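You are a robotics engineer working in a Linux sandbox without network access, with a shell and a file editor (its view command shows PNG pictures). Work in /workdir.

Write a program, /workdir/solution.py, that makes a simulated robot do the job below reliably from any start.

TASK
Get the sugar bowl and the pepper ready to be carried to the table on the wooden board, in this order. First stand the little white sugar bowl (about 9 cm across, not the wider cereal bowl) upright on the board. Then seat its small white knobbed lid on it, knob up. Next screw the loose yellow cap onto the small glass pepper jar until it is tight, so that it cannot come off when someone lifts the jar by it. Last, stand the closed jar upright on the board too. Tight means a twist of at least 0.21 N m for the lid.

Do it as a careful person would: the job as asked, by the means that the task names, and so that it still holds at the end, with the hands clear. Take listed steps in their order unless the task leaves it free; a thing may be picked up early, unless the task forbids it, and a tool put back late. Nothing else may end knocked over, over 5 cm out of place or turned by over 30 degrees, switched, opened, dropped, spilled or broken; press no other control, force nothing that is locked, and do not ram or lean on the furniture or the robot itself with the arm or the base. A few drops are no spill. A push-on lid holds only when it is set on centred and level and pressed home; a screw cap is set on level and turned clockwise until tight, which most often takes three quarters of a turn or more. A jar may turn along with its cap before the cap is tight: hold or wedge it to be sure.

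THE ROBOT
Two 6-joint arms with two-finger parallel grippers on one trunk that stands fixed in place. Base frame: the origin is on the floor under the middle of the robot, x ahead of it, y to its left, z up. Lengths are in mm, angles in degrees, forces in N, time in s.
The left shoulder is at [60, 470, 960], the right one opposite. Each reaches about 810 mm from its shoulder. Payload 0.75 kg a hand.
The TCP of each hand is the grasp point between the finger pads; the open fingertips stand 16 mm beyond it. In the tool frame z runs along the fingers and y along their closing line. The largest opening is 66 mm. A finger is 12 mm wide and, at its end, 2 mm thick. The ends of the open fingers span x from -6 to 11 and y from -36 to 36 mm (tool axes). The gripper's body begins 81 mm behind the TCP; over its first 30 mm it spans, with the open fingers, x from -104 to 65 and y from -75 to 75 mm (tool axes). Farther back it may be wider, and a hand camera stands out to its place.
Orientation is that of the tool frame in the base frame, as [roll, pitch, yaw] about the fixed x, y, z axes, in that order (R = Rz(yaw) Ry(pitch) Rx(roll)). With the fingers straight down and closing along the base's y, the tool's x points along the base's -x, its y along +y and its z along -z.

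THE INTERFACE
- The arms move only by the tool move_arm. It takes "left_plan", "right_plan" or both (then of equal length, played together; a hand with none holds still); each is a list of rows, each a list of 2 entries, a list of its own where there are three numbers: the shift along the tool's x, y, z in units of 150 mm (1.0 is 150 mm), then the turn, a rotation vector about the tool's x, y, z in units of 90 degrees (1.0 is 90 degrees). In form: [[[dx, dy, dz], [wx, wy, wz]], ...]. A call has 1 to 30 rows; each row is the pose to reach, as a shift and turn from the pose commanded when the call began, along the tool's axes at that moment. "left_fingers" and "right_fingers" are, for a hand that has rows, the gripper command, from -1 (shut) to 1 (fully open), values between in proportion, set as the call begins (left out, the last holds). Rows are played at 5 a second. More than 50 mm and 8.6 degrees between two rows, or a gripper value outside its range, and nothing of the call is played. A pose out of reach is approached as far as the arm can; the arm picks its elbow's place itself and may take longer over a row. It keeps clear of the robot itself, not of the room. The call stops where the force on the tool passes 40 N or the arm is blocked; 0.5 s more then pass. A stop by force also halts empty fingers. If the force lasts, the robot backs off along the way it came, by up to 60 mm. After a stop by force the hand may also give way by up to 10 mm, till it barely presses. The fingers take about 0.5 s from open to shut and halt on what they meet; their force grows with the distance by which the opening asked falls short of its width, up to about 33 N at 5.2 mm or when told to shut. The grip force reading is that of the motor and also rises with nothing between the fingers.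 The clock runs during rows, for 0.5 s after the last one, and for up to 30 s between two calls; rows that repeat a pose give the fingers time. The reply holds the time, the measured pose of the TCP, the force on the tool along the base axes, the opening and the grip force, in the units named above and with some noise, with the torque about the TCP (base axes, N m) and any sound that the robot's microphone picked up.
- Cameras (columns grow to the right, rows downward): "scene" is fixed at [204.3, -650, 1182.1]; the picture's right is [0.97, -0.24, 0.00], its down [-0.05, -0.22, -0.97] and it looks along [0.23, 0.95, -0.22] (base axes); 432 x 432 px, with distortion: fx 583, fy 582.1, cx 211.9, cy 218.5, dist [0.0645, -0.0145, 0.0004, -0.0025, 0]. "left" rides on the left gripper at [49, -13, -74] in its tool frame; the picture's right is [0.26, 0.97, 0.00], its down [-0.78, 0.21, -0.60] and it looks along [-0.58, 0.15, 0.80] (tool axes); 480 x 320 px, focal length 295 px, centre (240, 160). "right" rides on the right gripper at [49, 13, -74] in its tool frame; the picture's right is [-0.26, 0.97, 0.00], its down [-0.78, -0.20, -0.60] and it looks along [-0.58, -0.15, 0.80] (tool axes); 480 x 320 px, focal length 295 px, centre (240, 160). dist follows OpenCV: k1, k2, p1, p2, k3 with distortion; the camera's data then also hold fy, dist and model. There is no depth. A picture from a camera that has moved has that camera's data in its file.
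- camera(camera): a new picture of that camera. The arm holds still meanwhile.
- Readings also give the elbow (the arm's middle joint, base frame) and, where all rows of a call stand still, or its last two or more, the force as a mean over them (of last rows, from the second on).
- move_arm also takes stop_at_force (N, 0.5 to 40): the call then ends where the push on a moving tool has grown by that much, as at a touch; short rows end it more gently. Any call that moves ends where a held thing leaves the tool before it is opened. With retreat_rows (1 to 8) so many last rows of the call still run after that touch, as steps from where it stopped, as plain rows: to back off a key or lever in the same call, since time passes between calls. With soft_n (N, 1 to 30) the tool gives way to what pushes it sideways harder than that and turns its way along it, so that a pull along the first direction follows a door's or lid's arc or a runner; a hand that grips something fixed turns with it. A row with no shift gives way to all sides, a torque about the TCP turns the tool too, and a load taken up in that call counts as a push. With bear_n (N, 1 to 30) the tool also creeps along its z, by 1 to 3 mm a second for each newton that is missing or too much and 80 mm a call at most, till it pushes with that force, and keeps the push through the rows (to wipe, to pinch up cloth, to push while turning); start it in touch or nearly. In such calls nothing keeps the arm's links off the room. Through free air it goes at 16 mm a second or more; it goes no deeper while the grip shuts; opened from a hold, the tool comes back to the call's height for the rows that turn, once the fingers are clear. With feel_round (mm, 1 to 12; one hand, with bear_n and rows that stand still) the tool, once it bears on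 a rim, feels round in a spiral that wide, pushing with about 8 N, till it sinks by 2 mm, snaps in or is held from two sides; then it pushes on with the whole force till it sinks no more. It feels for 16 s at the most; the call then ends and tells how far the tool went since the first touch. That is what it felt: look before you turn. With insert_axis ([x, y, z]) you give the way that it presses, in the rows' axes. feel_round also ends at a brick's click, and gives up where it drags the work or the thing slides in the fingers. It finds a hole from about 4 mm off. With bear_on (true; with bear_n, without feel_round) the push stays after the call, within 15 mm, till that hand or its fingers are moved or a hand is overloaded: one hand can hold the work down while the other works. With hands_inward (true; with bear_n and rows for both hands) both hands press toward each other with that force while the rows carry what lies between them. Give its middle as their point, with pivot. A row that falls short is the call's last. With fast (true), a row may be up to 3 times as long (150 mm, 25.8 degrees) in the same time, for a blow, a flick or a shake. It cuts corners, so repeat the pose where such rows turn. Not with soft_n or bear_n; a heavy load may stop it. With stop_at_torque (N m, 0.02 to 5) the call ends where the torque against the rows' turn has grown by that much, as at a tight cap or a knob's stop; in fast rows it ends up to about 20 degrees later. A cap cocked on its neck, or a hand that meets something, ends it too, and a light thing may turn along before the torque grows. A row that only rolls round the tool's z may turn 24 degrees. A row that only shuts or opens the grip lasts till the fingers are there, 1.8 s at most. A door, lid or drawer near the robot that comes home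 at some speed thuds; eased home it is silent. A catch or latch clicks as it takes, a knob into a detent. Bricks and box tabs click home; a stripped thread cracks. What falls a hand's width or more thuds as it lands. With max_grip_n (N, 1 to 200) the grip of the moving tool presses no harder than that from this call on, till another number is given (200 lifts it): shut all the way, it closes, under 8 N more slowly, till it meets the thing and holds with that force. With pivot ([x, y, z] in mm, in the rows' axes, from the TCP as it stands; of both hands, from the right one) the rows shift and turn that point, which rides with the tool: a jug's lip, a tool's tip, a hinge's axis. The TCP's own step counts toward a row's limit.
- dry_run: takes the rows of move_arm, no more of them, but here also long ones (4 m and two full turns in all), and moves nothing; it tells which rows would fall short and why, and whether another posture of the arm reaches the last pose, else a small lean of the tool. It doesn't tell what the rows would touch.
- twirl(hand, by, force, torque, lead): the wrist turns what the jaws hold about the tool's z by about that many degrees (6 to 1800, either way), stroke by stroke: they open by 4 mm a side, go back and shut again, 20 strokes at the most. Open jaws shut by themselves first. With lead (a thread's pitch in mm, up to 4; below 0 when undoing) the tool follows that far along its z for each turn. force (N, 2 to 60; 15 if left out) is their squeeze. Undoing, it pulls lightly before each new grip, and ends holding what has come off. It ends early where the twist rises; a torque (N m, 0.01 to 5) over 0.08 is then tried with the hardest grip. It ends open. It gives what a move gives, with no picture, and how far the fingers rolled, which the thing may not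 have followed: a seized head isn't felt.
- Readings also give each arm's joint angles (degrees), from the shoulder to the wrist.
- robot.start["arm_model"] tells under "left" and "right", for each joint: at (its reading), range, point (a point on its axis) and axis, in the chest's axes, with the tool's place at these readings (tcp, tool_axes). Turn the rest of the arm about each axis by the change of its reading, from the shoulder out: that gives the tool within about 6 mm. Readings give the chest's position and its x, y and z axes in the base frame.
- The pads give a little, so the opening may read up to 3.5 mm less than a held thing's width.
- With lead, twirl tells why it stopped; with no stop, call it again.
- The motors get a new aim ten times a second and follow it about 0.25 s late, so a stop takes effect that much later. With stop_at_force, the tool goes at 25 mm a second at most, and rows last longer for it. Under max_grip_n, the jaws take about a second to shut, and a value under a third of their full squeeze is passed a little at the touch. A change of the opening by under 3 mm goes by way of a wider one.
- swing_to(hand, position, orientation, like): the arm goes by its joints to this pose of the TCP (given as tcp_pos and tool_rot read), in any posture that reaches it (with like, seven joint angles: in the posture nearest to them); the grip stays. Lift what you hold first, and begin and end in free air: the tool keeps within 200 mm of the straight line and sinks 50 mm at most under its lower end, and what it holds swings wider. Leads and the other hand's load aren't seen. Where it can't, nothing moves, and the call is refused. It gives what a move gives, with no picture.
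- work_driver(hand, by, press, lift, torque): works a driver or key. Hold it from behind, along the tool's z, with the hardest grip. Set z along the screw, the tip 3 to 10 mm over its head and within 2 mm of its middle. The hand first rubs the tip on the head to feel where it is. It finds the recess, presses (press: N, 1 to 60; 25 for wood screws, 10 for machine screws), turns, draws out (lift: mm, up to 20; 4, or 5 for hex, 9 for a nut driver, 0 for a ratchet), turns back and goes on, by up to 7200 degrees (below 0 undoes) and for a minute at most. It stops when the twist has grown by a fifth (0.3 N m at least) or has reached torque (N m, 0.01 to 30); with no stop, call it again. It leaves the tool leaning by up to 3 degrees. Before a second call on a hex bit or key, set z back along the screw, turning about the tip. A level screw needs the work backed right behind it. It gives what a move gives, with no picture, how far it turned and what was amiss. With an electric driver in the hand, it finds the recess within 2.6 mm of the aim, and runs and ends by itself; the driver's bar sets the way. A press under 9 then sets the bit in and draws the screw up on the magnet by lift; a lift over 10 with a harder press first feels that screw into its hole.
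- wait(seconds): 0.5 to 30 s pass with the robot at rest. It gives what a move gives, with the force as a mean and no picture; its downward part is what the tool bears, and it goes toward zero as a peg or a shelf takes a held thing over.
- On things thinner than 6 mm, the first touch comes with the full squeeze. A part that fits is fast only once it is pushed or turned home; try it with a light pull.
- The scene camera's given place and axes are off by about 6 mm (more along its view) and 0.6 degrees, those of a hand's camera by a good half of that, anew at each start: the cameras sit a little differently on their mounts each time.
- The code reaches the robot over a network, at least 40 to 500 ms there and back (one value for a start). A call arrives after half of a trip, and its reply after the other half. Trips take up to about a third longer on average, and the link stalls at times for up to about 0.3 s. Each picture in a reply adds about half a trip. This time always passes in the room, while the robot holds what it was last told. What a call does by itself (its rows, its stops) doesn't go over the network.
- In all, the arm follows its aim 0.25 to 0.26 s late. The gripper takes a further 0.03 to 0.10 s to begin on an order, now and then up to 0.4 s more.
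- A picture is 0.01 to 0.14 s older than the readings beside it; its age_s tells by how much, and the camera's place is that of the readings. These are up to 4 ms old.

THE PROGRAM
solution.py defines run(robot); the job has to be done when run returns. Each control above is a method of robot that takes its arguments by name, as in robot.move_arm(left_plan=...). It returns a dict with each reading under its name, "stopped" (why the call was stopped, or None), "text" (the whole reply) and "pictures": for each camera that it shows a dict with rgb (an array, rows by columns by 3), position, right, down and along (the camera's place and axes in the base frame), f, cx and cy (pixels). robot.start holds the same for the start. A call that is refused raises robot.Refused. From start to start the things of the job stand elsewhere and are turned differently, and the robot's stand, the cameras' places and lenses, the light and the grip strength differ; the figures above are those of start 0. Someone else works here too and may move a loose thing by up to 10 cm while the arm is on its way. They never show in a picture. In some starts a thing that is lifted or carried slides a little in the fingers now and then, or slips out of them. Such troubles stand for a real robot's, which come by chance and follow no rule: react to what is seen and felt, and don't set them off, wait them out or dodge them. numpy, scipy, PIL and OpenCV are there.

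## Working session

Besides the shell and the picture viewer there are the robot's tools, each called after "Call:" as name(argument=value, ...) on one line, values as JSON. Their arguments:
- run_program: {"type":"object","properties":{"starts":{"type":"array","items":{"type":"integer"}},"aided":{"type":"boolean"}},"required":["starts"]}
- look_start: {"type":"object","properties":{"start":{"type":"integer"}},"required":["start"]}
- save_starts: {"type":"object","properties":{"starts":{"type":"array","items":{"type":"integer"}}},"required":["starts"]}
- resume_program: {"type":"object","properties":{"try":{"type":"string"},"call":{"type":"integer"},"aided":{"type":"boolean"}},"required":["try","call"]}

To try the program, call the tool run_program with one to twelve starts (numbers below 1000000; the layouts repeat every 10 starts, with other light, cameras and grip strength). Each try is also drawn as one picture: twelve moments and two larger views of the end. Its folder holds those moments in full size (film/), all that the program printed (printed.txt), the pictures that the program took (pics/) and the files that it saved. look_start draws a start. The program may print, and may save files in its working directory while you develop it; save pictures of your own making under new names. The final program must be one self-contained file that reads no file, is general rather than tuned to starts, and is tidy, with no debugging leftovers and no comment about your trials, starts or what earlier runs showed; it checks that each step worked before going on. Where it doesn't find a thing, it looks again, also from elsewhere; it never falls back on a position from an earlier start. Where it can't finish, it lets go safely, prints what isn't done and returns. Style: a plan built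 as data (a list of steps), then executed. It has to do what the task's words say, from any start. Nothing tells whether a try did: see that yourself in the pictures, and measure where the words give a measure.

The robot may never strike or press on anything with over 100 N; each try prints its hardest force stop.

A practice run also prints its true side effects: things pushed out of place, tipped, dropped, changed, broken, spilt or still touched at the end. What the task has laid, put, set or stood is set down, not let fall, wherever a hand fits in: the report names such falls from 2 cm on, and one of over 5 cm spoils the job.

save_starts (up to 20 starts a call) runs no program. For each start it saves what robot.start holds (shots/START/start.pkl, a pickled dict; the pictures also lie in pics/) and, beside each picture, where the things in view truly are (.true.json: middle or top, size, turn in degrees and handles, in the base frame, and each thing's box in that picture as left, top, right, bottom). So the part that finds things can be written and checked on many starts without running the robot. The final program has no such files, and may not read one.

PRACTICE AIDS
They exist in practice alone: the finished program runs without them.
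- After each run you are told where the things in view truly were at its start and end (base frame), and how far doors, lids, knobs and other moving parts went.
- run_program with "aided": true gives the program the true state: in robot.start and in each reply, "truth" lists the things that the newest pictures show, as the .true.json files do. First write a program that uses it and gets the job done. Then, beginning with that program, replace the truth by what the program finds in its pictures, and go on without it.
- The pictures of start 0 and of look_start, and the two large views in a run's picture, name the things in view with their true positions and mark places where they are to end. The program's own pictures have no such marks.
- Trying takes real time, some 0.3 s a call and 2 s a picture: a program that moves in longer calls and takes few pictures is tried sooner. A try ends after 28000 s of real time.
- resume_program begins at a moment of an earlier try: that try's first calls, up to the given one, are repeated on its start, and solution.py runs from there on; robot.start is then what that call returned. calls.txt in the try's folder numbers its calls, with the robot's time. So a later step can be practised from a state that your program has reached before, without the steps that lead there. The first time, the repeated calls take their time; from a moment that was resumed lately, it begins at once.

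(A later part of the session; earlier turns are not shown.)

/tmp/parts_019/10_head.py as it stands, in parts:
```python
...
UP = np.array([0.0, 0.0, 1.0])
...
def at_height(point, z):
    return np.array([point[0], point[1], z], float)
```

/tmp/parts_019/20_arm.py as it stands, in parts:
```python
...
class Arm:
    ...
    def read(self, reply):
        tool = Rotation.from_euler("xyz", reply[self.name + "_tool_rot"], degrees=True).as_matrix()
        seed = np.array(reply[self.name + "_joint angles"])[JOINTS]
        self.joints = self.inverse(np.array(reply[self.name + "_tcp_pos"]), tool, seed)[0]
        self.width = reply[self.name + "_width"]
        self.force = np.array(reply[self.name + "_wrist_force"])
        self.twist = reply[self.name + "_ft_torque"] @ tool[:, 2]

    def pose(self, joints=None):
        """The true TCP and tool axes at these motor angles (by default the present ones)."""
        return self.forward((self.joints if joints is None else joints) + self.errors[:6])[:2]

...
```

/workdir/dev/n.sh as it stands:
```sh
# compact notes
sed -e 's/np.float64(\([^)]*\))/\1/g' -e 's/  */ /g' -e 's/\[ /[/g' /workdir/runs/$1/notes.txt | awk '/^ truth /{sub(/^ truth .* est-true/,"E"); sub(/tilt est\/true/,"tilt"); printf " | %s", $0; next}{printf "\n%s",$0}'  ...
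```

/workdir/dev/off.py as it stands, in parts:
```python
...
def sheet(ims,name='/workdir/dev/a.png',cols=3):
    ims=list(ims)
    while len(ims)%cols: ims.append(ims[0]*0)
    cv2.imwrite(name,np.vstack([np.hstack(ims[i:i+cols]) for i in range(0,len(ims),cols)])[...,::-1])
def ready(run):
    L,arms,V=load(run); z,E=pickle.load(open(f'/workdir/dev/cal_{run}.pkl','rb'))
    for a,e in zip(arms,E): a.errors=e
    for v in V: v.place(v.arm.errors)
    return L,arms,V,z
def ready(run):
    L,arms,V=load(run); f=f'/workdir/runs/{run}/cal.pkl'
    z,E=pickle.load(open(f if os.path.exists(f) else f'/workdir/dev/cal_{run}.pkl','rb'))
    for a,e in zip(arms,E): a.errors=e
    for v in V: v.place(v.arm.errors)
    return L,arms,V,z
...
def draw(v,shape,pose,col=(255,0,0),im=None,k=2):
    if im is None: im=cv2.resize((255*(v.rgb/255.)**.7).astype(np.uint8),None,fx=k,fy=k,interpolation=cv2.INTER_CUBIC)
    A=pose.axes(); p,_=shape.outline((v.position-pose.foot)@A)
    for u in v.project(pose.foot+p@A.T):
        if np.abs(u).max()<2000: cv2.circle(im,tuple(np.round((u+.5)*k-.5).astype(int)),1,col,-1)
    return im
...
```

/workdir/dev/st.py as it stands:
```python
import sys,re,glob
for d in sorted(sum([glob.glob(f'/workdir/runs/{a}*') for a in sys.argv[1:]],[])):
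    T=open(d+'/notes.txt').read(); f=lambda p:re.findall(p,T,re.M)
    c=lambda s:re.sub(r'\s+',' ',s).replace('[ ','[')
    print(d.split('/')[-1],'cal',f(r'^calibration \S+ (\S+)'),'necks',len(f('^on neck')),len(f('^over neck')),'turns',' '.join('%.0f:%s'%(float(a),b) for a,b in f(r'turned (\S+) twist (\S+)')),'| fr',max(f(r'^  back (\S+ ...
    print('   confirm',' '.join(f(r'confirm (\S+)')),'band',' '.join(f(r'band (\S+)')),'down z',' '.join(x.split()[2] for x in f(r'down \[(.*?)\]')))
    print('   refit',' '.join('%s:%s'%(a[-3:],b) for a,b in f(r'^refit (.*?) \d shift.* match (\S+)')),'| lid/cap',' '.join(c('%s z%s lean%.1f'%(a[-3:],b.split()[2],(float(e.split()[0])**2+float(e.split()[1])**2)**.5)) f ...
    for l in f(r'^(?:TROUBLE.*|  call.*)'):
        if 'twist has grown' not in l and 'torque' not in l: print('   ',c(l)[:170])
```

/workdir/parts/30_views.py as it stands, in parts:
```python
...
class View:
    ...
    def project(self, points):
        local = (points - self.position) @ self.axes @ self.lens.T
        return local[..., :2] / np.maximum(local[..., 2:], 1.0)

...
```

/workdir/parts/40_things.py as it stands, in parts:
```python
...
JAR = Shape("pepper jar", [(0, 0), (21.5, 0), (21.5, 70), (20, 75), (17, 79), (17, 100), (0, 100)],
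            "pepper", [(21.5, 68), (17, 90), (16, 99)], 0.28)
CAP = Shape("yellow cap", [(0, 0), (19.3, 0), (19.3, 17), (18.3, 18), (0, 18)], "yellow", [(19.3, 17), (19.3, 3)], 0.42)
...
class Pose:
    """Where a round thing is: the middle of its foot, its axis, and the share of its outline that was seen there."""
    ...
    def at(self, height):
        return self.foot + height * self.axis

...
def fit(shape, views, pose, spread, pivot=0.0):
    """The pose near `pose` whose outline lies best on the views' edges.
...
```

Call:
run_program(starts=[34,42,40,43,45,46], aided=true)

```text
start 34: the program ran to its end; ended at 412 s after 219 calls; force stops 0; side effects: none; picture: runs/021_start34/film.png
truly, at the start (base frame, mm): sugar bowl middle [439.0, 51.0, 882.0], turned 2.0 degrees; chopping board top [435.0, 300.0, 872.0], turned 90.0 degrees; sugar bowl lid middle [331.0, 40.0, 868.0], turned 6.0 degrees; spice jar middle [345.0, -81.0, 900.0], turned 143.0 degrees; wooden board middle [435.0, 300.0, 861.0], turned 90.0 degrees; lid middle [430.0, -140.0, 859.0], turned 90.0 degrees; kitchen scale tare button middle [624.0, 305.0, 869.0], slid to -0.0 (shut 0.0, open 2.0); cereal bowl middle [640.0, 140.0, 884.0], turned -90.0 degrees; rice jar middle [650.0, 535.0, 934.0], turned -90.0 degrees; kitchen scale middle [710.0, 360.0, 859.0], turned -90.0 degrees; spoon middle [600.0, -80.0, 859.0], turned 94.0 degrees; top bench drawer middle [511.0, 179.0, 706.0], slid to 0.0 (shut 0.0, open 400.0)
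truly, at the end (base frame, mm): sugar bowl middle [461.0, 361.0, 904.0], turned 39.0 degrees; chopping board top [435.0, 300.0, 872.0], turned 90.0 degrees; sugar bowl lid middle [461.0, 361.0, 948.0], turned 48.0 degrees; spice jar middle [431.0, 210.0, 922.0], turned 161.0 degrees; lid middle [431.0, 210.0, 967.0], turned -117.0 degrees; wooden board middle [435.0, 300.0, 861.0], turned 90.0 degrees; tongs middle [596.0, -514.0, 865.0], turned 90.0 degrees; kitchen scale tare button middle [624.0, 305.0, 869.0], slid to -0.0 (shut 0.0, open 2.0); rice jar middle [650.0, 535.0, 934.0], turned -90.0 degrees; mug middle [650.0, -300.0, 897.0], turned 150.0 degrees
truly, parts that move: kitchen scale tare button slides from 0 (shut) to 2 (open) mm: -0 at the start, -0 to -0 on the way, -0 at the end; top bench drawer slides from 0 (shut) to 400 (open) mm: 0 at the start, 0 to 0 on the way, 0 at the end; rice cooker heat dial turns from 210 (shut) to 0 (open) degrees: 210 at the start, 210 to 210 on the way, 210 at the end
Done.

start 42: the program ran to its end; ended at 522 s after 275 calls; force stops 0; side effects: none; picture: runs/021_start42/film.png
truly, at the start (base frame, mm): sugar bowl middle [448.0, -17.0, 882.0], turned -91.0 degrees; chopping board top [435.0, 250.0, 872.0], turned 90.0 degrees; sugar bowl lid middle [344.0, -11.0, 868.0], turned 178.0 degrees; spice jar middle [386.0, -121.0, 900.0], turned 119.0 degrees; lid middle [430.0, -190.0, 859.0], turned 90.0 degrees; wooden board middle [435.0, 250.0, 861.0], turned 90.0 degrees; spoon middle [600.0, -130.0, 859.0], turned 94.0 degrees; cereal bowl middle [640.0, 90.0, 884.0], turned -90.0 degrees; top bench drawer middle [511.0, 129.0, 706.0], slid to 0.0 (shut 0.0, open 400.0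); kitchen scale tare button middle [624.0, 255.0, 869.0], slid to -0.0 (shut 0.0, open 2.0)
truly, at the end (base frame, mm): sugar bowl middle [469.0, 317.0, 904.0], turned -60.0 degrees; chopping board top [435.0, 250.0, 872.0], turned 90.0 degrees; sugar bowl lid middle [470.0, 318.0, 948.0], turned -143.0 degrees; spice jar middle [423.0, 152.0, 922.0], turned 139.0 degrees; lid middle [423.0, 152.0, 967.0], turned -156.0 degrees; wooden board middle [435.0, 250.0, 861.0], turned 90.0 degrees; rice jar middle [650.0, 485.0, 934.0], turned -90.0 degrees; tongs middle [596.0, -564.0, 865.0], turned 90.0 degrees; mug middle [650.0, -350.0, 897.0], turned 150.0 degrees; kitchen scale tare button middle [624.0, 255.0, 869.0], slid to -0.0 (shut 0.0, open 2.0)
truly, parts that move: top bench drawer slides from 0 (shut) to 400 (open) mm: 0 at the start, 0 to 0 on the way, 0 at the end; kitchen scale tare button slides from 0 (shut) to 2 (open) mm: -0 at the start, -0 to -0 on the way, -0 at the end; rice cooker heat dial turns from 210 (shut) to 0 (open) degrees: 210 at the start, 210 to 210 on the way, 210 at the end
Done.

start 40: the program ran to its end; ended at 663 s after 347 calls; force stops 0; side effects: none; picture: runs/021_start40/film.png
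truly, at the start (base frame, mm): sugar bowl middle [494.0, -21.0, 882.0], turned -104.0 degrees; chopping board top [422.0, 305.0, 872.0], turned 90.0 degrees; sugar bowl lid middle [349.0, -64.0, 868.0], turned -107.0 degrees; spice jar middle [457.0, -116.0, 900.0], turned -84.0 degrees; lid middle [430.0, -190.0, 859.0], turned 90.0 degrees; wooden board middle [422.0, 305.0, 861.0], turned 90.0 degrees; spoon middle [600.0, -130.0, 859.0], turned 94.0 degrees; cereal bowl middle [640.0, 90.0, 884.0], turned -90.0 degrees; top bench drawer middle [511.0, 129.0, 706.0], slid to 0.0 (shut 0.0, open 400.0); kitchen scale tare button middle [624.0, 255.0, 869.0], slid to -0.0 (shut 0.0, open 2.0)
truly, at the end (base frame, mm): sugar bowl middle [455.0, 362.0, 904.0], turned -71.0 degrees; chopping board top [422.0, 305.0, 872.0], turned 90.0 degrees; sugar bowl lid middle [455.0, 361.0, 948.0], turned -56.0 degrees; spice jar middle [408.0, 197.0, 922.0], turned -72.0 degrees; lid middle [408.0, 197.0, 967.0], turned 96.0 degrees; wooden board middle [422.0, 305.0, 861.0], turned 90.0 degrees; lid middle [650.0, 485.0, 1014.0], turned -90.0 degrees; rice jar middle [650.0, 485.0, 934.0], turned -90.0 degrees; tongs middle [595.0, -564.0, 865.0], turned 90.0 degrees; mug middle [650.0, -350.0, 897.0], turned 150.0 degrees; kitchen scale tare button middle [624.0, 255.0, 869.0], slid to -0.0 (shut 0.0, open 2.0)
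truly, parts that move: top bench drawer slides from 0 (shut) to 400 (open) mm: 0 at the start, 0 to 0 on the way, 0 at the end; kitchen scale tare button slides from 0 (shut) to 2 (open) mm: -0 at the start, -0 to -0 on the way, -0 at the end; rice cooker heat dial turns from 210 (shut) to 0 (open) degrees: 210 at the start, 210 to 210 on the way, 210 at the end; middle bench drawer slides from 0 (shut) to 400 (open) mm: 0 at the start, 0 to 0 on the way, 0 at the end
Trouble: the left hand was stopped in row 24 (left hand): the held thing left t
Done.

start 43: the program ran to its end; ended at 730 s after 344 calls; force stops 0; side effects: none; picture: runs/021_start43/film.png
truly, at the start (base frame, mm): sugar bowl middle [487.0, -2.0, 882.0], turned -165.0 degrees; chopping board top [408.0, 363.0, 872.0], turned 95.0 degrees; sugar bowl lid middle [339.0, 65.0, 868.0], turned -52.0 degrees; spice jar middle [488.0, -139.0, 900.0], turned 88.0 degrees; wooden board middle [408.0, 363.0, 861.0], turned 95.0 degrees; tongs middle [596.0, -564.0, 865.0], turned 90.0 degrees; kitchen scale tare button middle [624.0, 255.0, 869.0], slid to -0.0 (shut 0.0, open 2.0); cereal bowl middle [640.0, 90.0, 884.0], turned -90.0 degrees; lid middle [650.0, 485.0, 1014.0], turned -90.0 degrees; slice of bread middle [711.0, -729.0, 863.0]; toaster browning dial middle [697.0, -550.0, 888.0], turned to 100.0 degrees (shut 0.0, open 250.0); side plate middle [710.0, -730.0, 860.0], turned -90.0 degrees; rice jar middle [650.0, 485.0, 934.0], turned -90.0 degrees; kitchen scale middle [710.0, 310.0, 859.0], turned -90.0 degrees
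truly, at the end (base frame, mm): sugar bowl middle [443.0, 423.0, 904.0], turned -124.0 degrees; chopping board top [408.0, 363.0, 872.0], turned 95.0 degrees; sugar bowl lid middle [443.0, 423.0, 948.0], turned -4.0 degrees; spice jar middle [396.0, 257.0, 922.0], turned 106.0 degrees; lid middle [396.0, 257.0, 967.0], turned -145.0 degrees; wooden board middle [408.0, 363.0, 861.0], turned 95.0 degrees; lid middle [650.0, 485.0, 1014.0], turned -90.0 degrees; rice jar middle [650.0, 485.0, 934.0], turned -90.0 degrees; tongs middle [596.0, -564.0, 865.0], turned 90.0 degrees; mug middle [650.0, -350.0, 897.0], turned 150.0 degrees; kitchen scale tare button middle [624.0, 255.0, 869.0], slid to -0.0 (shut 0.0, open 2.0)
truly, parts that move: kitchen scale tare button slides from 0 (shut) to 2 (open) mm: -0 at the start, -0 to -0 on the way, -0 at the end; toaster browning dial turns from 0 (shut) to 250 (open) degrees: 100 at the start, 100 to 100 on the way, 100 at the end; rice cooker heat dial turns from 210 (shut) to 0 (open) degrees: 210 at the start, 210 to 210 on the way, 210 at the end; top bench drawer slides from 0 (shut) to 400 (open) mm: 0 at the start, 0 to 0 on the way, 0 at the end
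Trouble: the sugar bowl's lid isn't where it was
Trouble: the pepper jar isn't where it should be
Done.

start 45: the program ran to its end; ended at 606 s after 335 calls; force stops 0; side effects: none; picture: runs/021_start45/film.png
truly, at the start (base frame, mm): sugar bowl middle [500.0, 0.0, 882.0], turned 90.0 degrees; chopping board top [435.0, 250.0, 872.0], turned 90.0 degrees; sugar bowl lid middle [351.0, 3.0, 868.0], turned -175.0 degrees; spice jar middle [343.0, -160.0, 900.0], turned 54.0 degrees; lid middle [430.0, -190.0, 859.0], turned 90.0 degrees; wooden board middle [435.0, 250.0, 861.0], turned 90.0 degrees; spoon middle [600.0, -130.0, 859.0], turned 94.0 degrees; kitchen scale tare button middle [624.0, 255.0, 869.0], slid to -0.0 (shut 0.0, open 2.0); cereal bowl middle [640.0, 90.0, 884.0], turned -90.0 degrees; rice cooker heat dial middle [713.0, -130.0, 902.0], turned to 210.0 degrees (shut 210.0, open 0.0); mug middle [650.0, -350.0, 897.0], turned 150.0 degrees; top bench drawer middle [511.0, 129.0, 706.0], slid to 0.0 (shut 0.0, open 400.0)
truly, at the end (base frame, mm): sugar bowl middle [468.0, 311.0, 904.0], turned 115.0 degrees; chopping board top [435.0, 250.0, 872.0], turned 90.0 degrees; sugar bowl lid middle [468.0, 310.0, 948.0], turned -138.0 degrees; spice jar middle [421.0, 163.0, 922.0], turned 81.0 degrees; lid middle [421.0, 163.0, 967.0], turned 178.0 degrees; wooden board middle [435.0, 250.0, 861.0], turned 90.0 degrees; lid middle [650.0, 485.0, 1014.0], turned -90.0 degrees; rice jar middle [650.0, 485.0, 934.0], turned -90.0 degrees; tongs middle [595.0, -564.0, 865.0], turned 90.0 degrees; kitchen scale tare button middle [624.0, 255.0, 869.0], slid to -0.0 (shut 0.0, open 2.0); mug middle [650.0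, -350.0, 897.0], turned 150.0 degrees
truly, parts that move: kitchen scale tare button slides from 0 (shut) to 2 (open) mm: -0 at the start, -0 to -0 on the way, -0 at the end; rice cooker heat dial turns from 210 (shut) to 0 (open) degrees: 210 at the start, 210 to 210 on the way, 210 at the end; top bench drawer slides from 0 (shut) to 400 (open) mm: 0 at the start, 0 to 0 on the way, 0 at the end; toaster browning dial turns from 0 (shut) to 250 (open) degrees: 100 at the start, 100 to 100 on the way, 100 at the end
Trouble: the sugar bowl isn't where it was
Done.

start 46: the program ran to its end; ended at 649 s after 314 calls; force stops 0; side effects: none; picture: runs/021_start46/film.png
truly, at the start (base frame, mm): sugar bowl middle [550.0, 50.0, 882.0], turned 90.0 degrees; chopping board top [485.0, 300.0, 872.0], turned 90.0 degrees; sugar bowl lid middle [435.0, 24.0, 868.0], turned 179.0 degrees; spice jar middle [389.0, -119.0, 900.0], turned 72.0 degrees; lid middle [480.0, -140.0, 859.0], turned 90.0 degrees; wooden board middle [485.0, 300.0, 861.0], turned 90.0 degrees; spoon middle [650.0, -80.0, 859.0], turned 94.0 degrees
truly, at the end (base frame, mm): sugar bowl middle [518.0, 356.0, 904.0], turned 118.0 degrees; chopping board top [485.0, 300.0, 872.0], turned 90.0 degrees; sugar bowl lid middle [518.0, 356.0, 948.0], turned -146.0 degrees; spice jar middle [471.0, 208.0, 922.0], turned 101.0 degrees; lid middle [471.0, 208.0, 967.0], turned 149.0 degrees; wooden board middle [485.0, 300.0, 861.0], turned 90.0 degrees
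truly, parts that move: rice cooker heat dial turns from 210 (shut) to 0 (open) degrees: 210 at the start, 210 to 210 on the way, 210 at the end; top bench drawer slides from 0 (shut) to 400 (open) mm: 0 at the start, 0 to 0 on the way, 0 at the end; kitchen scale tare button slides from 0 (shut) to 2 (open) mm: -0 at the start, -0 to -0 on the way, -0 at the end; middle bench drawer slides from 0 (shut) to 400 (open) mm: 0 at the start, 0 to 0 on the way, 0 at the end
Done.
```

```bash
cd /workdir; python3 dev/st.py 021; for s in 34 42 40 43 45 46; do echo $s; sh dev/n.sh 021_start$s 200 | grep -E "^ turned|track|^on neck|refit (closed|pepper|yellow)" | cut -c1-175; done | sed 's/true \[/[/g; s/axis \[0. 0. 57.3\]//'
```

```text
021_start34 cal ['0.18'] necks 1 1 turns 119:0.14 120:0.11 41:-0.47 | fr 0.08 real ['1176']
   confirm 0.6 0.69 0.91 0.93 0.86 0.91 band 0.88 0.98 0.9 0.97 0.9 0.94 0.92 1.0 down z 3. 2.6 2.
   refit owl:0.49 lid:0.72 jar:0.25 jar:0.49 cap:0.82 jar:0.59 cap:0.72 lid:0.71 | lid/cap lid z3.1 lean0.6 cap z-1.7 lean2.4 cap z0.7 lean1.0 lid z-0.2 lean1.0
021_start40 cal ['0.13'] necks 3 3 turns 119:0.11 120:0.08 120:0.02 31:-0.34 | fr 0.08 real ['1899']
   confirm 0.67 0.69 0.85 0.81 0.83 0.86 0.86 0.85 band 0.61 0.83 0.61 0.94 0.6 0.98 0.6 1.0 down z 2.1 0.6 0.4 0.6
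   refit owl:0.62 lid:0.76 jar:0.3 jar:0.53 cap:0.8 jar:0.46 cap:0.81 lid:0.8 | lid/cap lid z0.1 lean1.0 cap z-1. lean1.3 cap z-2.4 lean0.9 lid z0.2 lean1.3
     call 89 move_arm ['stopped in row 24 (left hand): the held thing left the tool; the commanded pose is now the measured one']
    TROUBLE the left hand was stopped in row 24 (left hand): the held thing left the tool; the commanded pose is now the measured one
021_start42 cal ['0.21'] necks 5 5 turns 120:0.11 120:0.07 40:-0.33 | fr 0.04 real ['1613']
   confirm 0.73 0.59 0.88 0.88 0.89 0.89 band 0.74 0.95 0.75 0.99 0.78 0.99 0.81 0.98 down z 1.4 1.8 0.8
   refit owl:0.55 lid:0.65 jar:0.26 jar:0.65 cap:0.88 jar:0.6 cap:0.77 lid:0.71 | lid/cap lid z2.3 lean0.9 cap z0.3 lean1.4 cap z-0.2 lean1.7 lid z-0.2 lean0.6
021_start43 cal ['0.15'] necks 1 1 turns 120:0.1 120:0.05 40:-0.44 | fr 0.04 real ['2071']
   confirm 0.78 0.67 0.86 0.2 0.8 0.91 0.88 0.91 band 0.95 0.92 0.97 0.95 0.94 0.9 0.94 0.96 0.95 0.98 0.95 1.0 down z -0.5 0.2 0.5 -0.
   refit owl:0.58 lid:0.77 jar:0.22 jar:0.25 jar:0.46 cap:0.79 jar:0.42 cap:0.83 lid:0.77 | lid/cap lid z0.6 lean1.2 cap z-1.3 lean1.9 cap z-2.4 lean0.3 lid z0.2 lean1.5
    TROUBLE the sugar bowl's lid isn't where it was
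    TROUBLE the pepper jar isn't where it should be
021_start45 cal ['0.09'] necks 7 7 turns 120:0.07 120:0.03 37:-0.41 | fr 0.05 real ['1869']
   confirm 0.22 0.8 0.65 0.85 0.93 0.91 0.79 band 0.94 0.93 0.94 0.94 0.93 0.97 0.93 1.0 down z 2.1 0.7 1.1
   refit owl:0.49 lid:0.64 jar:0.27 jar:0.42 cap:0.84 jar:0.42 cap:0.84 lid:0.63 | lid/cap lid z0.8 lean1.0 cap z-1.7 lean0.9 cap z-1.8 lean0.4 lid z0.1 lean1.1
    TROUBLE the sugar bowl isn't where it was
021_start46 cal ['0.17'] necks 7 7 turns 120:0.1 119:0.08 37:-0.45 | fr 0.05 real ['1973']
   confirm 0.69 0.64 0.85 0.89 0.81 0.82 band 0.95 0.98 0.91 0.97 0.92 0.93 0.88 0.98 down z 1.1 1. 0.1
   refit owl:0.54 lid:0.68 jar:0.27 jar:0.58 cap:0.89 jar:0.61 cap:0.86 lid:0.72 | lid/cap lid z1. lean0.7 cap z-0.3 lean1.2 cap z-0.8 lean1.1 lid z0.1 lean1.1
34
refit pepper jar 3 shift [1.3 -1.2 0. ]  match 0.25 | E [0.8 0.6 0. ] tilt 0.0 0 [346.0, -83.0, 900.0] yaw 143.0
on neck [-0.1 -0.7 91.2] [-8.1 -8.7 6.8] | E [1.8 -1.9 -0.8] tilt 1.7 20 [345.0, -81.0, 951.0] yaw 146.0
 turned 119.47 twist 0.14 41.6 | E [-0.2 1.6 -1.5] tilt 0.0 0 [347.0, -84.0, 946.0] yaw 22.0 | E [0.8 1.6 0. ] tilt 0.0 0 [346.0, -84.0, 900.0] yaw 143.0
 turned 119.64 twist 0.11 41.6 | E [0.8 1.6 -0.5] tilt 0.0 0 [346.0, -84.0, 945.0] yaw -98.0 | E [0.8 1.6 0. ] tilt 0.0 0 [346.0, -84.0, 900.0] yaw 142.0
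 turned 40.63 twist -0.47 stop 41.6 | E [0.8 1.6 -0.5] tilt 0.0 0 [346.0, -84.0, 945.0] yaw -138.0 | E [0.8 1.6 0. ] tilt 0.0 0 [346.0, -84.0, 900.0] yaw 139.0
refit closed pepper jar 3 shift [-1. -1.5 0. ]  match 0.49 | E [-0.2 0.1 1.8] tilt 0.0 0 [346.0, -84.0, 900.0] yaw 139.0
refit yellow cap 3 shift [-0.1 -1.2 -1.7] axis [0.8 -2.3 57.3] match 0.82 | E [-0.1 -1.5 -2.2] tilt 2.4 0 [346.0, -84.0, 945.0] yaw -139.0
 track [0. 0. 0.] 1.0
 track [3.5 -1.7 -1. ] 0.6
refit closed pepper jar 3 shift [0.5 -0.3 0. ]  match 0.59 | E [-1.9 -0.3 1.8] tilt 0.0 0 [431.0, 210.0, 922.0] yaw 161.0
refit yellow cap 3 shift [-0.5 -0.3 0.7] axis [0.6 0.8 57.3] match 0.72 | E [-2.3 -0.4 0.2] tilt 1.1 0 [431.0, 210.0, 967.0] yaw -117.0
42
refit pepper jar 3 shift [-0.1 -0.5 0. ]  match 0.26 | E [-0. 0.5 0. ] tilt 0.0 0 [386.0, -122.0, 900.0] yaw 119.0
on neck [-0.3 -0.3 100.3] [0.4 0.1 18.2] | E [-0.3 -1.8 0.3] tilt 0.5 1 [386.0, -120.0, 959.0] yaw 100.0
on neck [1.6 1.3 101.1] [-8.3 -9.4 14.4] | E [-0.4 -2.2 1.1] tilt 0.2 3 [388.0, -118.0, 959.0] yaw 105.0
on neck [-1.9 -0. 99.3] [-12.2 -13.2 8.4] | E [0.1 -1.4 0.3] tilt 0.7 4 [384.0, -120.0, 958.0] yaw 105.0
on neck [0.3 1.8 100.1] [-13.4 -12.8 9.7] | E [0.4 -1.7 1.1] tilt 0.4 5 [386.0, -118.0, 958.0] yaw 105.0
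on neck [0.1 -2. 90.4] [-13.1 -17.2 -0.5] | E [0.3 -1.3 0.4] tilt 1.5 5 [386.0, -122.0, 949.0] yaw 105.0
 turned 119.56 twist 0.11 40.7 | E [-0. 0.5 -1.5] tilt 0.0 1 [386.0, -122.0, 946.0] yaw -15.0 | E [-0. 0.5 0. ] tilt 0.0 0 [386.0, -122.0, 900.0] yaw 119.0
 turned 119.72 twist 0.07 40.7 | E [-1. 0.5 -0.5] tilt 0.0 0 [387.0, -122.0, 945.0] yaw -135.0 | E [-1. 0.5 0. ] tilt 0.0 0 [387.0, -122.0, 900.0] yaw 120.0
 turned 40.39 twist -0.33 stop 40.7 | E [-0. 0.5 -0.5] tilt 0.0 1 [386.0, -122.0, 945.0] yaw -175.0 | E [-0. 0.5 0. ] tilt 0.0 0 [386.0, -122.0, 900.0] yaw 119.0
refit closed pepper jar 3 shift [-0.3 0.3 0. ]  match 0.65 | E [-1.3 0.7 1.8] tilt 0.0 0 [387.0, -122.0, 900.0] yaw 119.0
refit yellow cap 3 shift [-0.3 -0.6 0.3] axis [0.2 1.4 57.3] match 0.88 | E [-1.6 0.4 -0.2] tilt 1.4 0 [387.0, -122.0, 945.0] yaw -176.0
 track [-0. -0. -0.] 1.0
 track [-0. -0. 0.] 0.88
refit closed pepper jar 3 shift [-0. 0.9 0. ]  match 0.6 | E [1.6 0.9 1.8] tilt 0.0 0 [423.0, 152.0, 922.0] yaw 139.0
refit yellow cap 3 shift [0.2 -0.6 -0.2] axis [-0.8 1.5 57.3] match 0.77 | E [1.7 0.6 -0.7] tilt 1.7 0 [423.0, 152.0, 967.0] yaw -156.0
40
 track [0. -0. 0.] 0.98
 track [-0. 0. -0.1] 0.85
refit pepper jar 3 shift [0.1 -1.7 0. ]  match 0.3 | E [-0.2 0.8 0. ] tilt 0.0 0 [381.0, -119.0, 900.0] yaw -90.0
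on neck [0.7 1.2 100.3] [-10.1 -10.5 8.9] | E [0.6 -0.9 0.3] tilt 0.5 3 [381.0, -116.0, 959.0] yaw 101.0
on neck [2.9 0.2 100.5] [0.9 0.8 19.2] | E [-0.2 -1. 0.5] tilt 0.3 2 [384.0, -117.0, 959.0] yaw 101.0
on neck [-0.4 0.1 92.7] [-8.7 -12.4 4.1] | E [0.5 -0.9 -0.3] tilt 1.5 21 [380.0, -117.0, 952.0] yaw 100.0
 turned 119.44 twist 0.11 40.9 | E [-1.2 0.8 -5.5] tilt 0.0 10 [382.0, -119.0, 950.0] yaw -20.0 | E [-0.2 1.8 0. ] tilt 0.0 0 [381.0, -120.0, 900.0] yaw -90.0
 turned 119.82 twist 0.08 40.9 | E [-0.2 1.8 -1.5] tilt 0.0 0 [381.0, -120.0, 946.0] yaw -138.0 | E [-0.2 1.8 0. ] tilt 0.0 0 [381.0, -120.0, 900.0] yaw -90.0
 turned 119.84 twist 0.02 40.9 | E [-0.2 0.8 -0.5] tilt 0.0 0 [381.0, -119.0, 945.0] yaw 103.0 | E [-0.2 1.8 0. ] tilt 0.0 0 [381.0, -120.0, 900.0] yaw -90.0
 turned 30.81 twist -0.34 stop 40.9 | E [-0.2 -0.2 -0.5] tilt 0.0 0 [381.0, -118.0, 945.0] yaw 72.0 | E [-0.2 -0.2 0. ] tilt 0.0 0 [381.0, -118.0, 900.0] yaw -96.0
refit closed pepper jar 3 shift [-0.8 2.2 0. ]  match 0.53 | E [-0.9 2. 1.8] tilt 0.0 0 [381.0, -118.0, 900.0] yaw -96.0
refit yellow cap 3 shift [0.5 -1.1 -1. ] axis [1.1 0.6 57.3] match 0.8 | E [-0.3 1. -1.5] tilt 1.2 0 [381.0, -118.0, 945.0] yaw 72.0
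 track [0. -0. -0.] 1.0
 track [-0.1 0.1 -0.1] 0.81
refit closed pepper jar 3 shift [-0.6 -1.2 0. ]  match 0.46 | E [2.9 1.4 1.8] tilt 0.0 0 [408.0, 197.0, 922.0] yaw -72.0
refit yellow cap 3 shift [0.4 0. -2.4] axis [0.8 0.4 57.3] match 0.81 | E [3.3 1.5 -2.9] tilt 0.9 0 [408.0, 197.0, 967.0] yaw 96.0
43
 track [-0. 0. 0.] 0.97
 track [-0.1 0.1 -0.3] 0.75
refit pepper jar 3 shift [0.2 -0.8 0. ]  match 0.22 | E [-0.2 -0. 0. ] tilt 0.0 0 [383.0, -119.0, 900.0] yaw 81.0
refit pepper jar 3 shift [-0.5 -1.1 0. ]  match 0.25 | E [-1. 0.5 0. ] tilt 0.0 0 [384.0, -121.0, 900.0] yaw 81.0
on neck [0.4 -0.9 90.3] [-4.5 -5.9 5.8] | E [0.5 -1.2 -0.7] tilt 1.6 10 [383.0, -120.0, 950.0] yaw 102.0
 turned 119.71 twist 0.1 41.4 | E [-1. 0.5 -1.5] tilt 0.0 0 [384.0, -121.0, 946.0] yaw -14.0 | E [-1. 0.5 0. ] tilt 0.0 0 [384.0, -121.0, 900.0] yaw 81.0
 turned 119.98 twist 0.05 41.4 | E [-0. 0.5 -0.5] tilt 0.0 1 [383.0, -121.0, 945.0] yaw -134.0 | E [-0. 0.5 0. ] tilt 0.0 0 [383.0, -121.0, 900.0] yaw 81.0
 turned 40.18 twist -0.44 stop 41.4 | E [-0. -0.5 -0.5] tilt 0.0 0 [383.0, -120.0, 945.0] yaw -174.0 | E [-0. -0.5 0. ] tilt 0.0 0 [383.0, -120.0, 900.0] yaw 78.0
refit closed pepper jar 3 shift [0.2 -0. 0. ]  match 0.46 | E [0.1 0.5 1.8] tilt 0.0 0 [383.0, -121.0, 900.0] yaw 78.0
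refit yellow cap 3 shift [-0. -0.6 -1.3] axis [1.9 0.1 57.3] match 0.79 | E [0.4 -0.1 -1.8] tilt 1.9 0 [383.0, -121.0, 945.0] yaw -174.0
 track [0. -0. -0.] 1.0
 track [0. -0. -0.1] 0.7
refit closed pepper jar 3 shift [0.4 0.8 0. ]  match 0.42 | E [0.9 0.4 1.8] tilt 0.0 0 [396.0, 257.0, 922.0] yaw 106.0
refit yellow cap 3 shift [0.3 -0.1 -2.4] axis [-0.2 0.2 57.3] match 0.83 | E [1.2 0.3 -2.9] tilt 0.3 0 [396.0, 257.0, 967.0] yaw -145.0
45
refit pepper jar 3 shift [1.3 -1.6 0. ]  match 0.27 | E [-0.7 1.3 0. ] tilt 0.0 0 [345.0, -163.0, 900.0] yaw 55.0
on neck [0.7 0.2 99.3] [-10. -9.7 10.4] | E [0.1 -0.4 0.3] tilt 1.1 3 [345.0, -161.0, 958.0] yaw 70.0
on neck [1.2 -0.5 98.9] [-8.6 -10.3 12.1] | E [0.7 -1. 0.9] tilt 0.9 6 [345.0, -161.0, 957.0] yaw 70.0
on neck [-1.6 1. 100.4] [-6.2 -7.6 15.6] | E [0.8 -1.6 0.4] tilt 0.5 6 [342.0, -159.0, 959.0] yaw 70.0
on neck [3.8 3. 99.9] [-10. -10.3 12.2] | E [0.2 -0.6 0.9] tilt 0.6 4 [348.0, -158.0, 958.0] yaw 70.0
on neck [-0.8 -0.7 99.9] [-4.8 -4.5 16. ] | E [-0.4 -1.3 -0.1] tilt 0.3 4 [344.0, -161.0, 959.0] yaw 69.0
on neck [-0. 2.6 99.5] [-8.2 -9.8 9.7] | E [0.3 -0.9 0.5] tilt 0.7 5 [344.0, -158.0, 958.0] yaw 70.0
on neck [1. -1.9 90. ] [2.1 0.7 9.6] | E [0.5 -0.4 -0. ] tilt 1.5 4 [345.0, -163.0, 949.0] yaw 70.0
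 turned 119.78 twist 0.07 40.9 | E [-0.7 1.3 -1.5] tilt 0.0 0 [345.0, -163.0, 946.0] yaw -50.0 | E [-0.7 1.3 0. ] tilt 0.0 0 [345.0, -163.0, 900.0] yaw 55.0
 turned 119.87 twist 0.03 40.9 | E [-1.7 1.3 -0.5] tilt 0.0 0 [346.0, -163.0, 945.0] yaw -170.0 | E [-1.7 1.3 0. ] tilt 0.0 0 [346.0, -163.0, 900.0] yaw 55.0
 turned 37.14 twist -0.41 stop 40.9 | E [-0.7 1.3 -0.5] tilt 0.0 0 [345.0, -163.0, 945.0] yaw 152.0 | E [-0.7 1.3 0. ] tilt 0.0 0 [345.0, -163.0, 900.0] yaw 55.0
refit closed pepper jar 3 shift [2.1 -3.5 0. ]  match 0.42 | E [1.4 -2.1 1.8] tilt 0.0 0 [345.0, -163.0, 900.0] yaw 55.0
refit yellow cap 3 shift [-0.5 0.8 -1.7] axis [0.2 0.9 57.3] match 0.84 | E [0.9 -1.2 -2.2] tilt 1.0 0 [345.0, -163.0, 945.0] yaw 152.0
 track [0.1 -0.1 -0. ] 0.99
 track [0.1 -0.1 0.3] 0.79
refit closed pepper jar 3 shift [-1.4 1.2 0. ]  match 0.42 | E [-0. -0.4 1.8] tilt 0.0 0 [421.0, 163.0, 922.0] yaw 81.0
refit yellow cap 3 shift [0. 0.2 -1.8] axis [-0.2 0.4 57.3] match 0.84 | E [-0. -0.1 -2.3] tilt 0.4 0 [421.0, 163.0, 967.0] yaw 178.0
46
refit pepper jar 3 shift [0.4 -1. 0. ]  match 0.27 | E [-0.3 -0.3 0. ] tilt 0.0 0 [390.0, -120.0, 900.0] yaw 72.0
on neck [0.2 2.4 99.2] [-0.6 -1.3 13.8] | E [0.9 -0.9 0.2] tilt 0.7 2 [389.0, -117.0, 958.0] yaw 38.0
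on neck [0.9 0.5 98.2] [-5.9 -7.1 12.2] | E [0.6 -0.7 0.2] tilt 0.7 4 [390.0, -119.0, 957.0] yaw 38.0
on neck [-0.1 1.1 98.5] [-4.5 -6.5 11.5] | E [0.5 -1.2 -0.5] tilt 0.2 4 [389.0, -118.0, 958.0] yaw 38.0
on neck [1.1 1.6 97.9] [-10.4 -11.4 8.9] | E [0.8 -0.7 -0.1] tilt 0.7 6 [390.0, -118.0, 957.0] yaw 38.0
on neck [0.3 -1.6 100.8] [-4.6 -4.2 14.1] | E [1. -1. -0.2] tilt 0.2 4 [389.0, -121.0, 960.0] yaw 38.0
on neck [0.1 2.2 99. ] [-7.8 -8. 8.5] | E [0.8 -1. -0. ] tilt 0.9 5 [389.0, -117.0, 958.0] yaw 38.0
on neck [0.2 -1.6 89.6] [-5. -6.3 5. ] | E [1. -0.7 -0.4] tilt 1.6 6 [389.0, -121.0, 949.0] yaw 38.0
 turned 119.52 twist 0.1 40.8 | E [-0.3 0.7 -1.5] tilt 0.0 0 [390.0, -121.0, 946.0] yaw -82.0 | E [-0.3 0.7 0. ] tilt 0.0 0 [390.0, -121.0, 900.0] yaw 72.0
 turned 119.44 twist 0.08 40.8 | E [-0.3 0.7 -0.5] tilt 0.0 0 [390.0, -121.0, 945.0] yaw 158.0 | E [-0.3 0.7 0. ] tilt 0.0 0 [390.0, -121.0, 900.0] yaw 72.0
 turned 37.44 twist -0.45 stop 40.8 | E [-0.3 0.7 -0.5] tilt 0.0 0 [390.0, -121.0, 945.0] yaw 121.0 | E [-0.3 0.7 0. ] tilt 0.0 0 [390.0, -121.0, 900.0] yaw 72.0
refit closed pepper jar 3 shift [0.4 -0.9 0. ]  match 0.58 | E [0. -0.2 1.8] tilt 0.0 0 [390.0, -121.0, 900.0] yaw 72.0
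refit yellow cap 3 shift [-0.3 -0.3 -0.3] axis [1. 0.6 57.3] match 0.89 | E [-0.1 -0.4 -0.8] tilt 1.1 0 [390.0, -121.0, 945.0] yaw 120.0
 track [0. -0. -0.] 1.0
 track [0.3 -0.3 0.3] 0.78
refit closed pepper jar 3 shift [0.6 -0.4 0. ]  match 0.61 | E [-1.2 0.4 1.8] tilt 0.0 0 [471.0, 208.0, 922.0] yaw 101.0
refit yellow cap 3 shift [-0.2 -0.2 -0.8] axis [0.5 1. 57.3] match 0.86 | E [-1.4 0.3 -1.3] tilt 1.1 0 [471.0, 208.0, 967.0] yaw 149.0
```

```bash
cd /workdir && cat > /tmp/a.py <<'E'
import sys; sys.path.insert(0,'/workdir/dev')
import off
from off import *
off.note=lambda *a:None
L,arms,V,z=ready('021_start46')
R=[v for v in V if v.arm.name=='right'][7:]
print([(v.call,v.width) for v in R]); print(R[3].truth['lid'],R[3].truth['spice jar'])
ims=[]
def crop(v,im,p,k,h=150):
    u=(v.project(p)*k).astype(int); im=cv2.copyMakeBorder(im,400,400,400,400,0); return im[u[1]+400-h*k//2:u[1]+400+h*k//2,u[0]+400-h*k//2:u[0]+400+h*k//2]
t=np.array(R[0].truth['spice jar']['centre']); jar=fit(JAR,R[:3],Pose(at_height(t,z),UP),[4,4,0,0,0],50)
for v in R[:3]: ims.append(crop(v,draw(v,JAR,jar,k=3),jar.at(70),3))
t=np.array(R[4].truth['lid']['centre']); cap=fit(CAP,R[4:5],Pose(at_height(t,z),UP),[3,3,2,0,0]); v=R[4]; ims.append(crop(v,draw(v,CAP,cap,k=3),cap.at(9),3))
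for v in R[5:7]:
    tcp,tool=v.arm.pose(v.joints); cap=fit(CAP,[v],Pose(tcp+tool@[0,0,21],UP),[3,3,3,5,5],11); print((cap.at(11)-tcp)@tool,cap.axis@tool*57.3,cap.match)
    ims.append(crop(v,draw(v,CAP,cap,k=3),cap.at(9),3))
sheet(ims,cols=3)
E
python3 /tmp/a.py
```

```text
[(118, 65.9), (120, 65.9), (122, 65.9), (126, 65.9), (129, 60.3), (134, 37.9), (142, 37.9), (155, 37.9), (171, 37.9), (187, 37.9), (202, 37.9), (211, 37.9), (220, 37.9)]
{'name': 'lid', 'centre': [480.0, -140.0, 859.0], 'size': [39.0, 39.0, 18.0], 'yaw': 90.0, 'tilt': 0, 'foot_top_z': [850.0, 868.0]} {'name': 'spice jar', 'centre': [390.0, -120.0, 900.0], 'size': [43.0, 43.0, 100.0], 'yaw': 72.0, 'tilt': 0, 'foot_top_z': [850.0, 950.0]}
[-0.53 -0.24 10.21] [  0.36  -0.84 -57.29] 0.45
[-0.19 -0.22  9.19] [  1.17  -0.29 -57.29] 0.4125
```

View /workdir/dev/a.png

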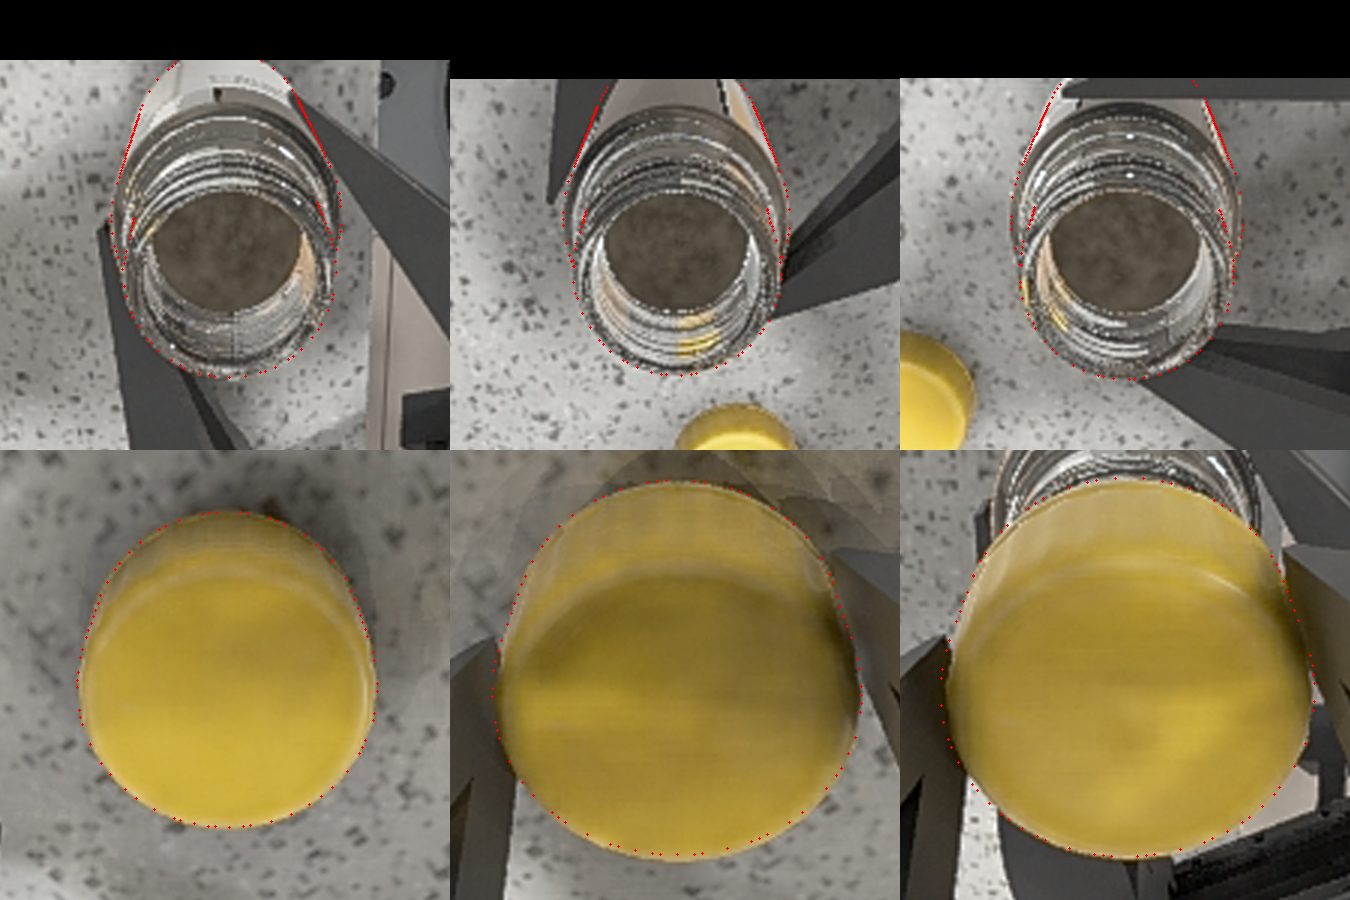

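```bash
cd /workdir && cat > /tmp/a.py <<'E'
import sys; sys.path.insert(0,'/workdir/dev')
import off
from off import *
off.note=lambda *a:None
from multiprocessing import Pool
def one(run):
    L,arms,V,z=ready(run); r=arms[1]
    # right joints at each call
    J={}; n=-1; marks=[]
    for name,k,o in L:
        if o is None:
            if k.startswith("('over neck'") : marks.append(n)
            continue
        n+=1
        if 'left_tcp_pos' in o: r.read(o); q=r.joints
        J[n]=q
    R=[v for v in V if v.arm.name=='right']; i=next(i for i,v in enumerate(R) if 35<v.width<40)
    looks,near,held=R[i-5:i-2],R[i-1],R[i:i+2]
    t=np.array(looks[0].truth['spice jar']['centre']); jar=fit(JAR,looks,Pose(at_height(t,z),UP),[4,4,0,0,0],50)
    jar2=fit(JAR,looks,jar,[2,2,2,0,0],50)
    t=np.array(near.truth['lid']['centre']); cap=fit(CAP,[near],Pose(at_height(t,z),UP),[3,3,2,0,0])
    n=next(c for c in range(near.call,held[0].call) if False) if 0 else None
    g=max(c for c,(name,k,o) in enumerate([x for x in L if x[2] is not None]) if c<held[0].call and k.get('right_fingers')==-1)
    def hold(p,q): tcp,tool=r.pose(q); return Pose((p.foot-tcp)@tool,p.axis@tool)
    H={'take':hold(cap,J[g-1])}; H['take'].foot[1]=0
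    for j,v in enumerate(held):
        tcp,tool=r.pose(v.joints); p=Pose(tcp+tool@H['take'].foot,tool@H['take'].axis)
        H[f'm{j}']=hold(fit(CAP,[v],p,[3,3,3,5,5],11),v.joints)
        v.clear=np.ones_like(v.clear)
        H[f'u{j}']=hold(fit(CAP,[v],p,[3,3,3,5,5],11),v.joints)
    out={}
    for key,h in H.items():
        E=[]
        for m in marks[:4]:
            v=next(v for v in V if v.call==m+1); tcp,tool=r.pose(J[m])
            E.append((tcp+tool@h.at(9)-jar.foot-np.array(v.truth['lid']['centre'])+np.array(v.truth['spice jar']['centre'])-50*UP)@tool)
        out[key]=np.r_[np.mean(E,0),h.axis[:2]*57.3]
    return run,out,np.r_[(jar2.foot-jar.foot)@tool,jar2.match,jar.match],len(marks)
res=Pool(2).map(one,[os.path.basename(d) for d in sorted(glob.glob('/workdir/runs/021*')+glob.glob('/workdir/runs/017_start2[02356]'))])
np.set_printoptions(precision=1)
for run,o,j,n in res: print(run[-2:],n,*[f'{k}{v}' for k,v in o.items() if k in('take','m1','u1')],'jar',np.round(j*[1,1,1,100,100],1))
for k in res[0][1]: a=np.array([o[k] for _,o,_,_ in res]); print(k,a.mean(0),a.std(0))
E
python3 /tmp/a.py | sed 's/  */ /g'
```

```text
20 1 take[ 1.4 -0.8 2.5 0.2 0.1] m1[ 2. -0.3 0.3 2.2 -0.3] u1[1.7 0. 0.6 1.4 2. ] jar [-0. -0.1 0.5 45.7 46.4]
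22 1 take[1. 0.2 2.4 0. 0.1] m1[ 2. 0.5 -0.6 2.4 -0.7] u1[ 1.7 0.8 -0. 2.3 1.1] jar [-0. 0. 0.2 44.5 44.3]
23 1 take[1.3 0.3 1.2 0.1 0.4] m1[ 1.6 0.3 -0. 1.5 0.5] u1[1.7 0.5 0.1 1.5 1.7] jar [ 0.1 -0.1 0.5 40.6 42.2]
25 1 take[ 1. 0.2 3.9 -0.2 -0.2] m1[ 1.5 0. 0.6 1.4 -0.3] u1[1.3 0.2 1.2 1.1 2.1] jar [ 0.1 -0.1 0.6 45.3 44.7]
26 2 take[-0. -1.1 2.6 -0.1 0.4] m1[ 1. -1.2 0.5 2.5 -0.2] u1[ 0.4 -1. 1.2 1.9 2.2] jar [-0.1 -0.2 1.3 45.5 44.1]
34 1 take[2.3 0.3 2.6 0.1 0.1] m1[ 2.2 0.4 0.4 0.6 -0.5] u1[2. 0.4 0.9 1.3 0.9] jar [-0. 0. 2.7 29.6 26. ]
40 3 take[1.7 0.2 1.9 0.1 0.1] m1[ 2.4 0.4 -0.2 2.2 -2.2] u1[2.2 0.6 0.3 2.6 1.4] jar [ 0. -0.2 0.6 28.8 31.3]
42 5 take[1.3 0.4 1.5 0.1 0.1] m1[ 2. 0.8 -1. 0.2 -0. ] u1[ 1.7 0.7 -0.4 1.5 -0.1] jar [-0.5 -1.4 4.4 40.7 27.6]
43 1 take[-0.1 -0.1 2.6 0.1 0.1] m1[ 0.9 -0.3 0. 2.4 -0.8] u1[ 0.8 -0.1 0.3 2.3 1.9] jar [-0.7 -1.1 4.5 39.1 26. ]
45 7 take[ 0.4 -0.7 2.5 -0. -0.1] m1[ 1.5 -0.5 0.2 0.7 -0.7] u1[ 1.3 -0.3 0.5 0.5 -0.1] jar [-0.5 -0.7 2.8 30.2 24.9]
46 7 take[ 1.1 -0.8 1.7 0.4 -0. ] m1[ 1.8 -1. 0. 1.5 -0.3] u1[ 1.9 -0.7 0.3 2.6 2.3] jar [-0.3 -0.8 1.2 36.9 28.2]
take [ 1. -0.2 2.3 0.1 0.1] [0.7 0.5 0.7 0.1 0.2]
m0 [ 1.2 -0.2 1.5 0.1 -0.3] [0.5 0.6 0.5 0.4 0.5]
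u0 [ 1. -0.2 1.7 -0.6 -0.5] [0.5 0.6 0.4 0.5 0.7]
m1 [ 1.7 -0.1 0. 1.6 -0.5] [0.5 0.6 0.5 0.8 0.6]
u1 [1.5 0.1 0.5 1.7 1.4] [0.5 0.6 0.5 0.6 0.8]
```

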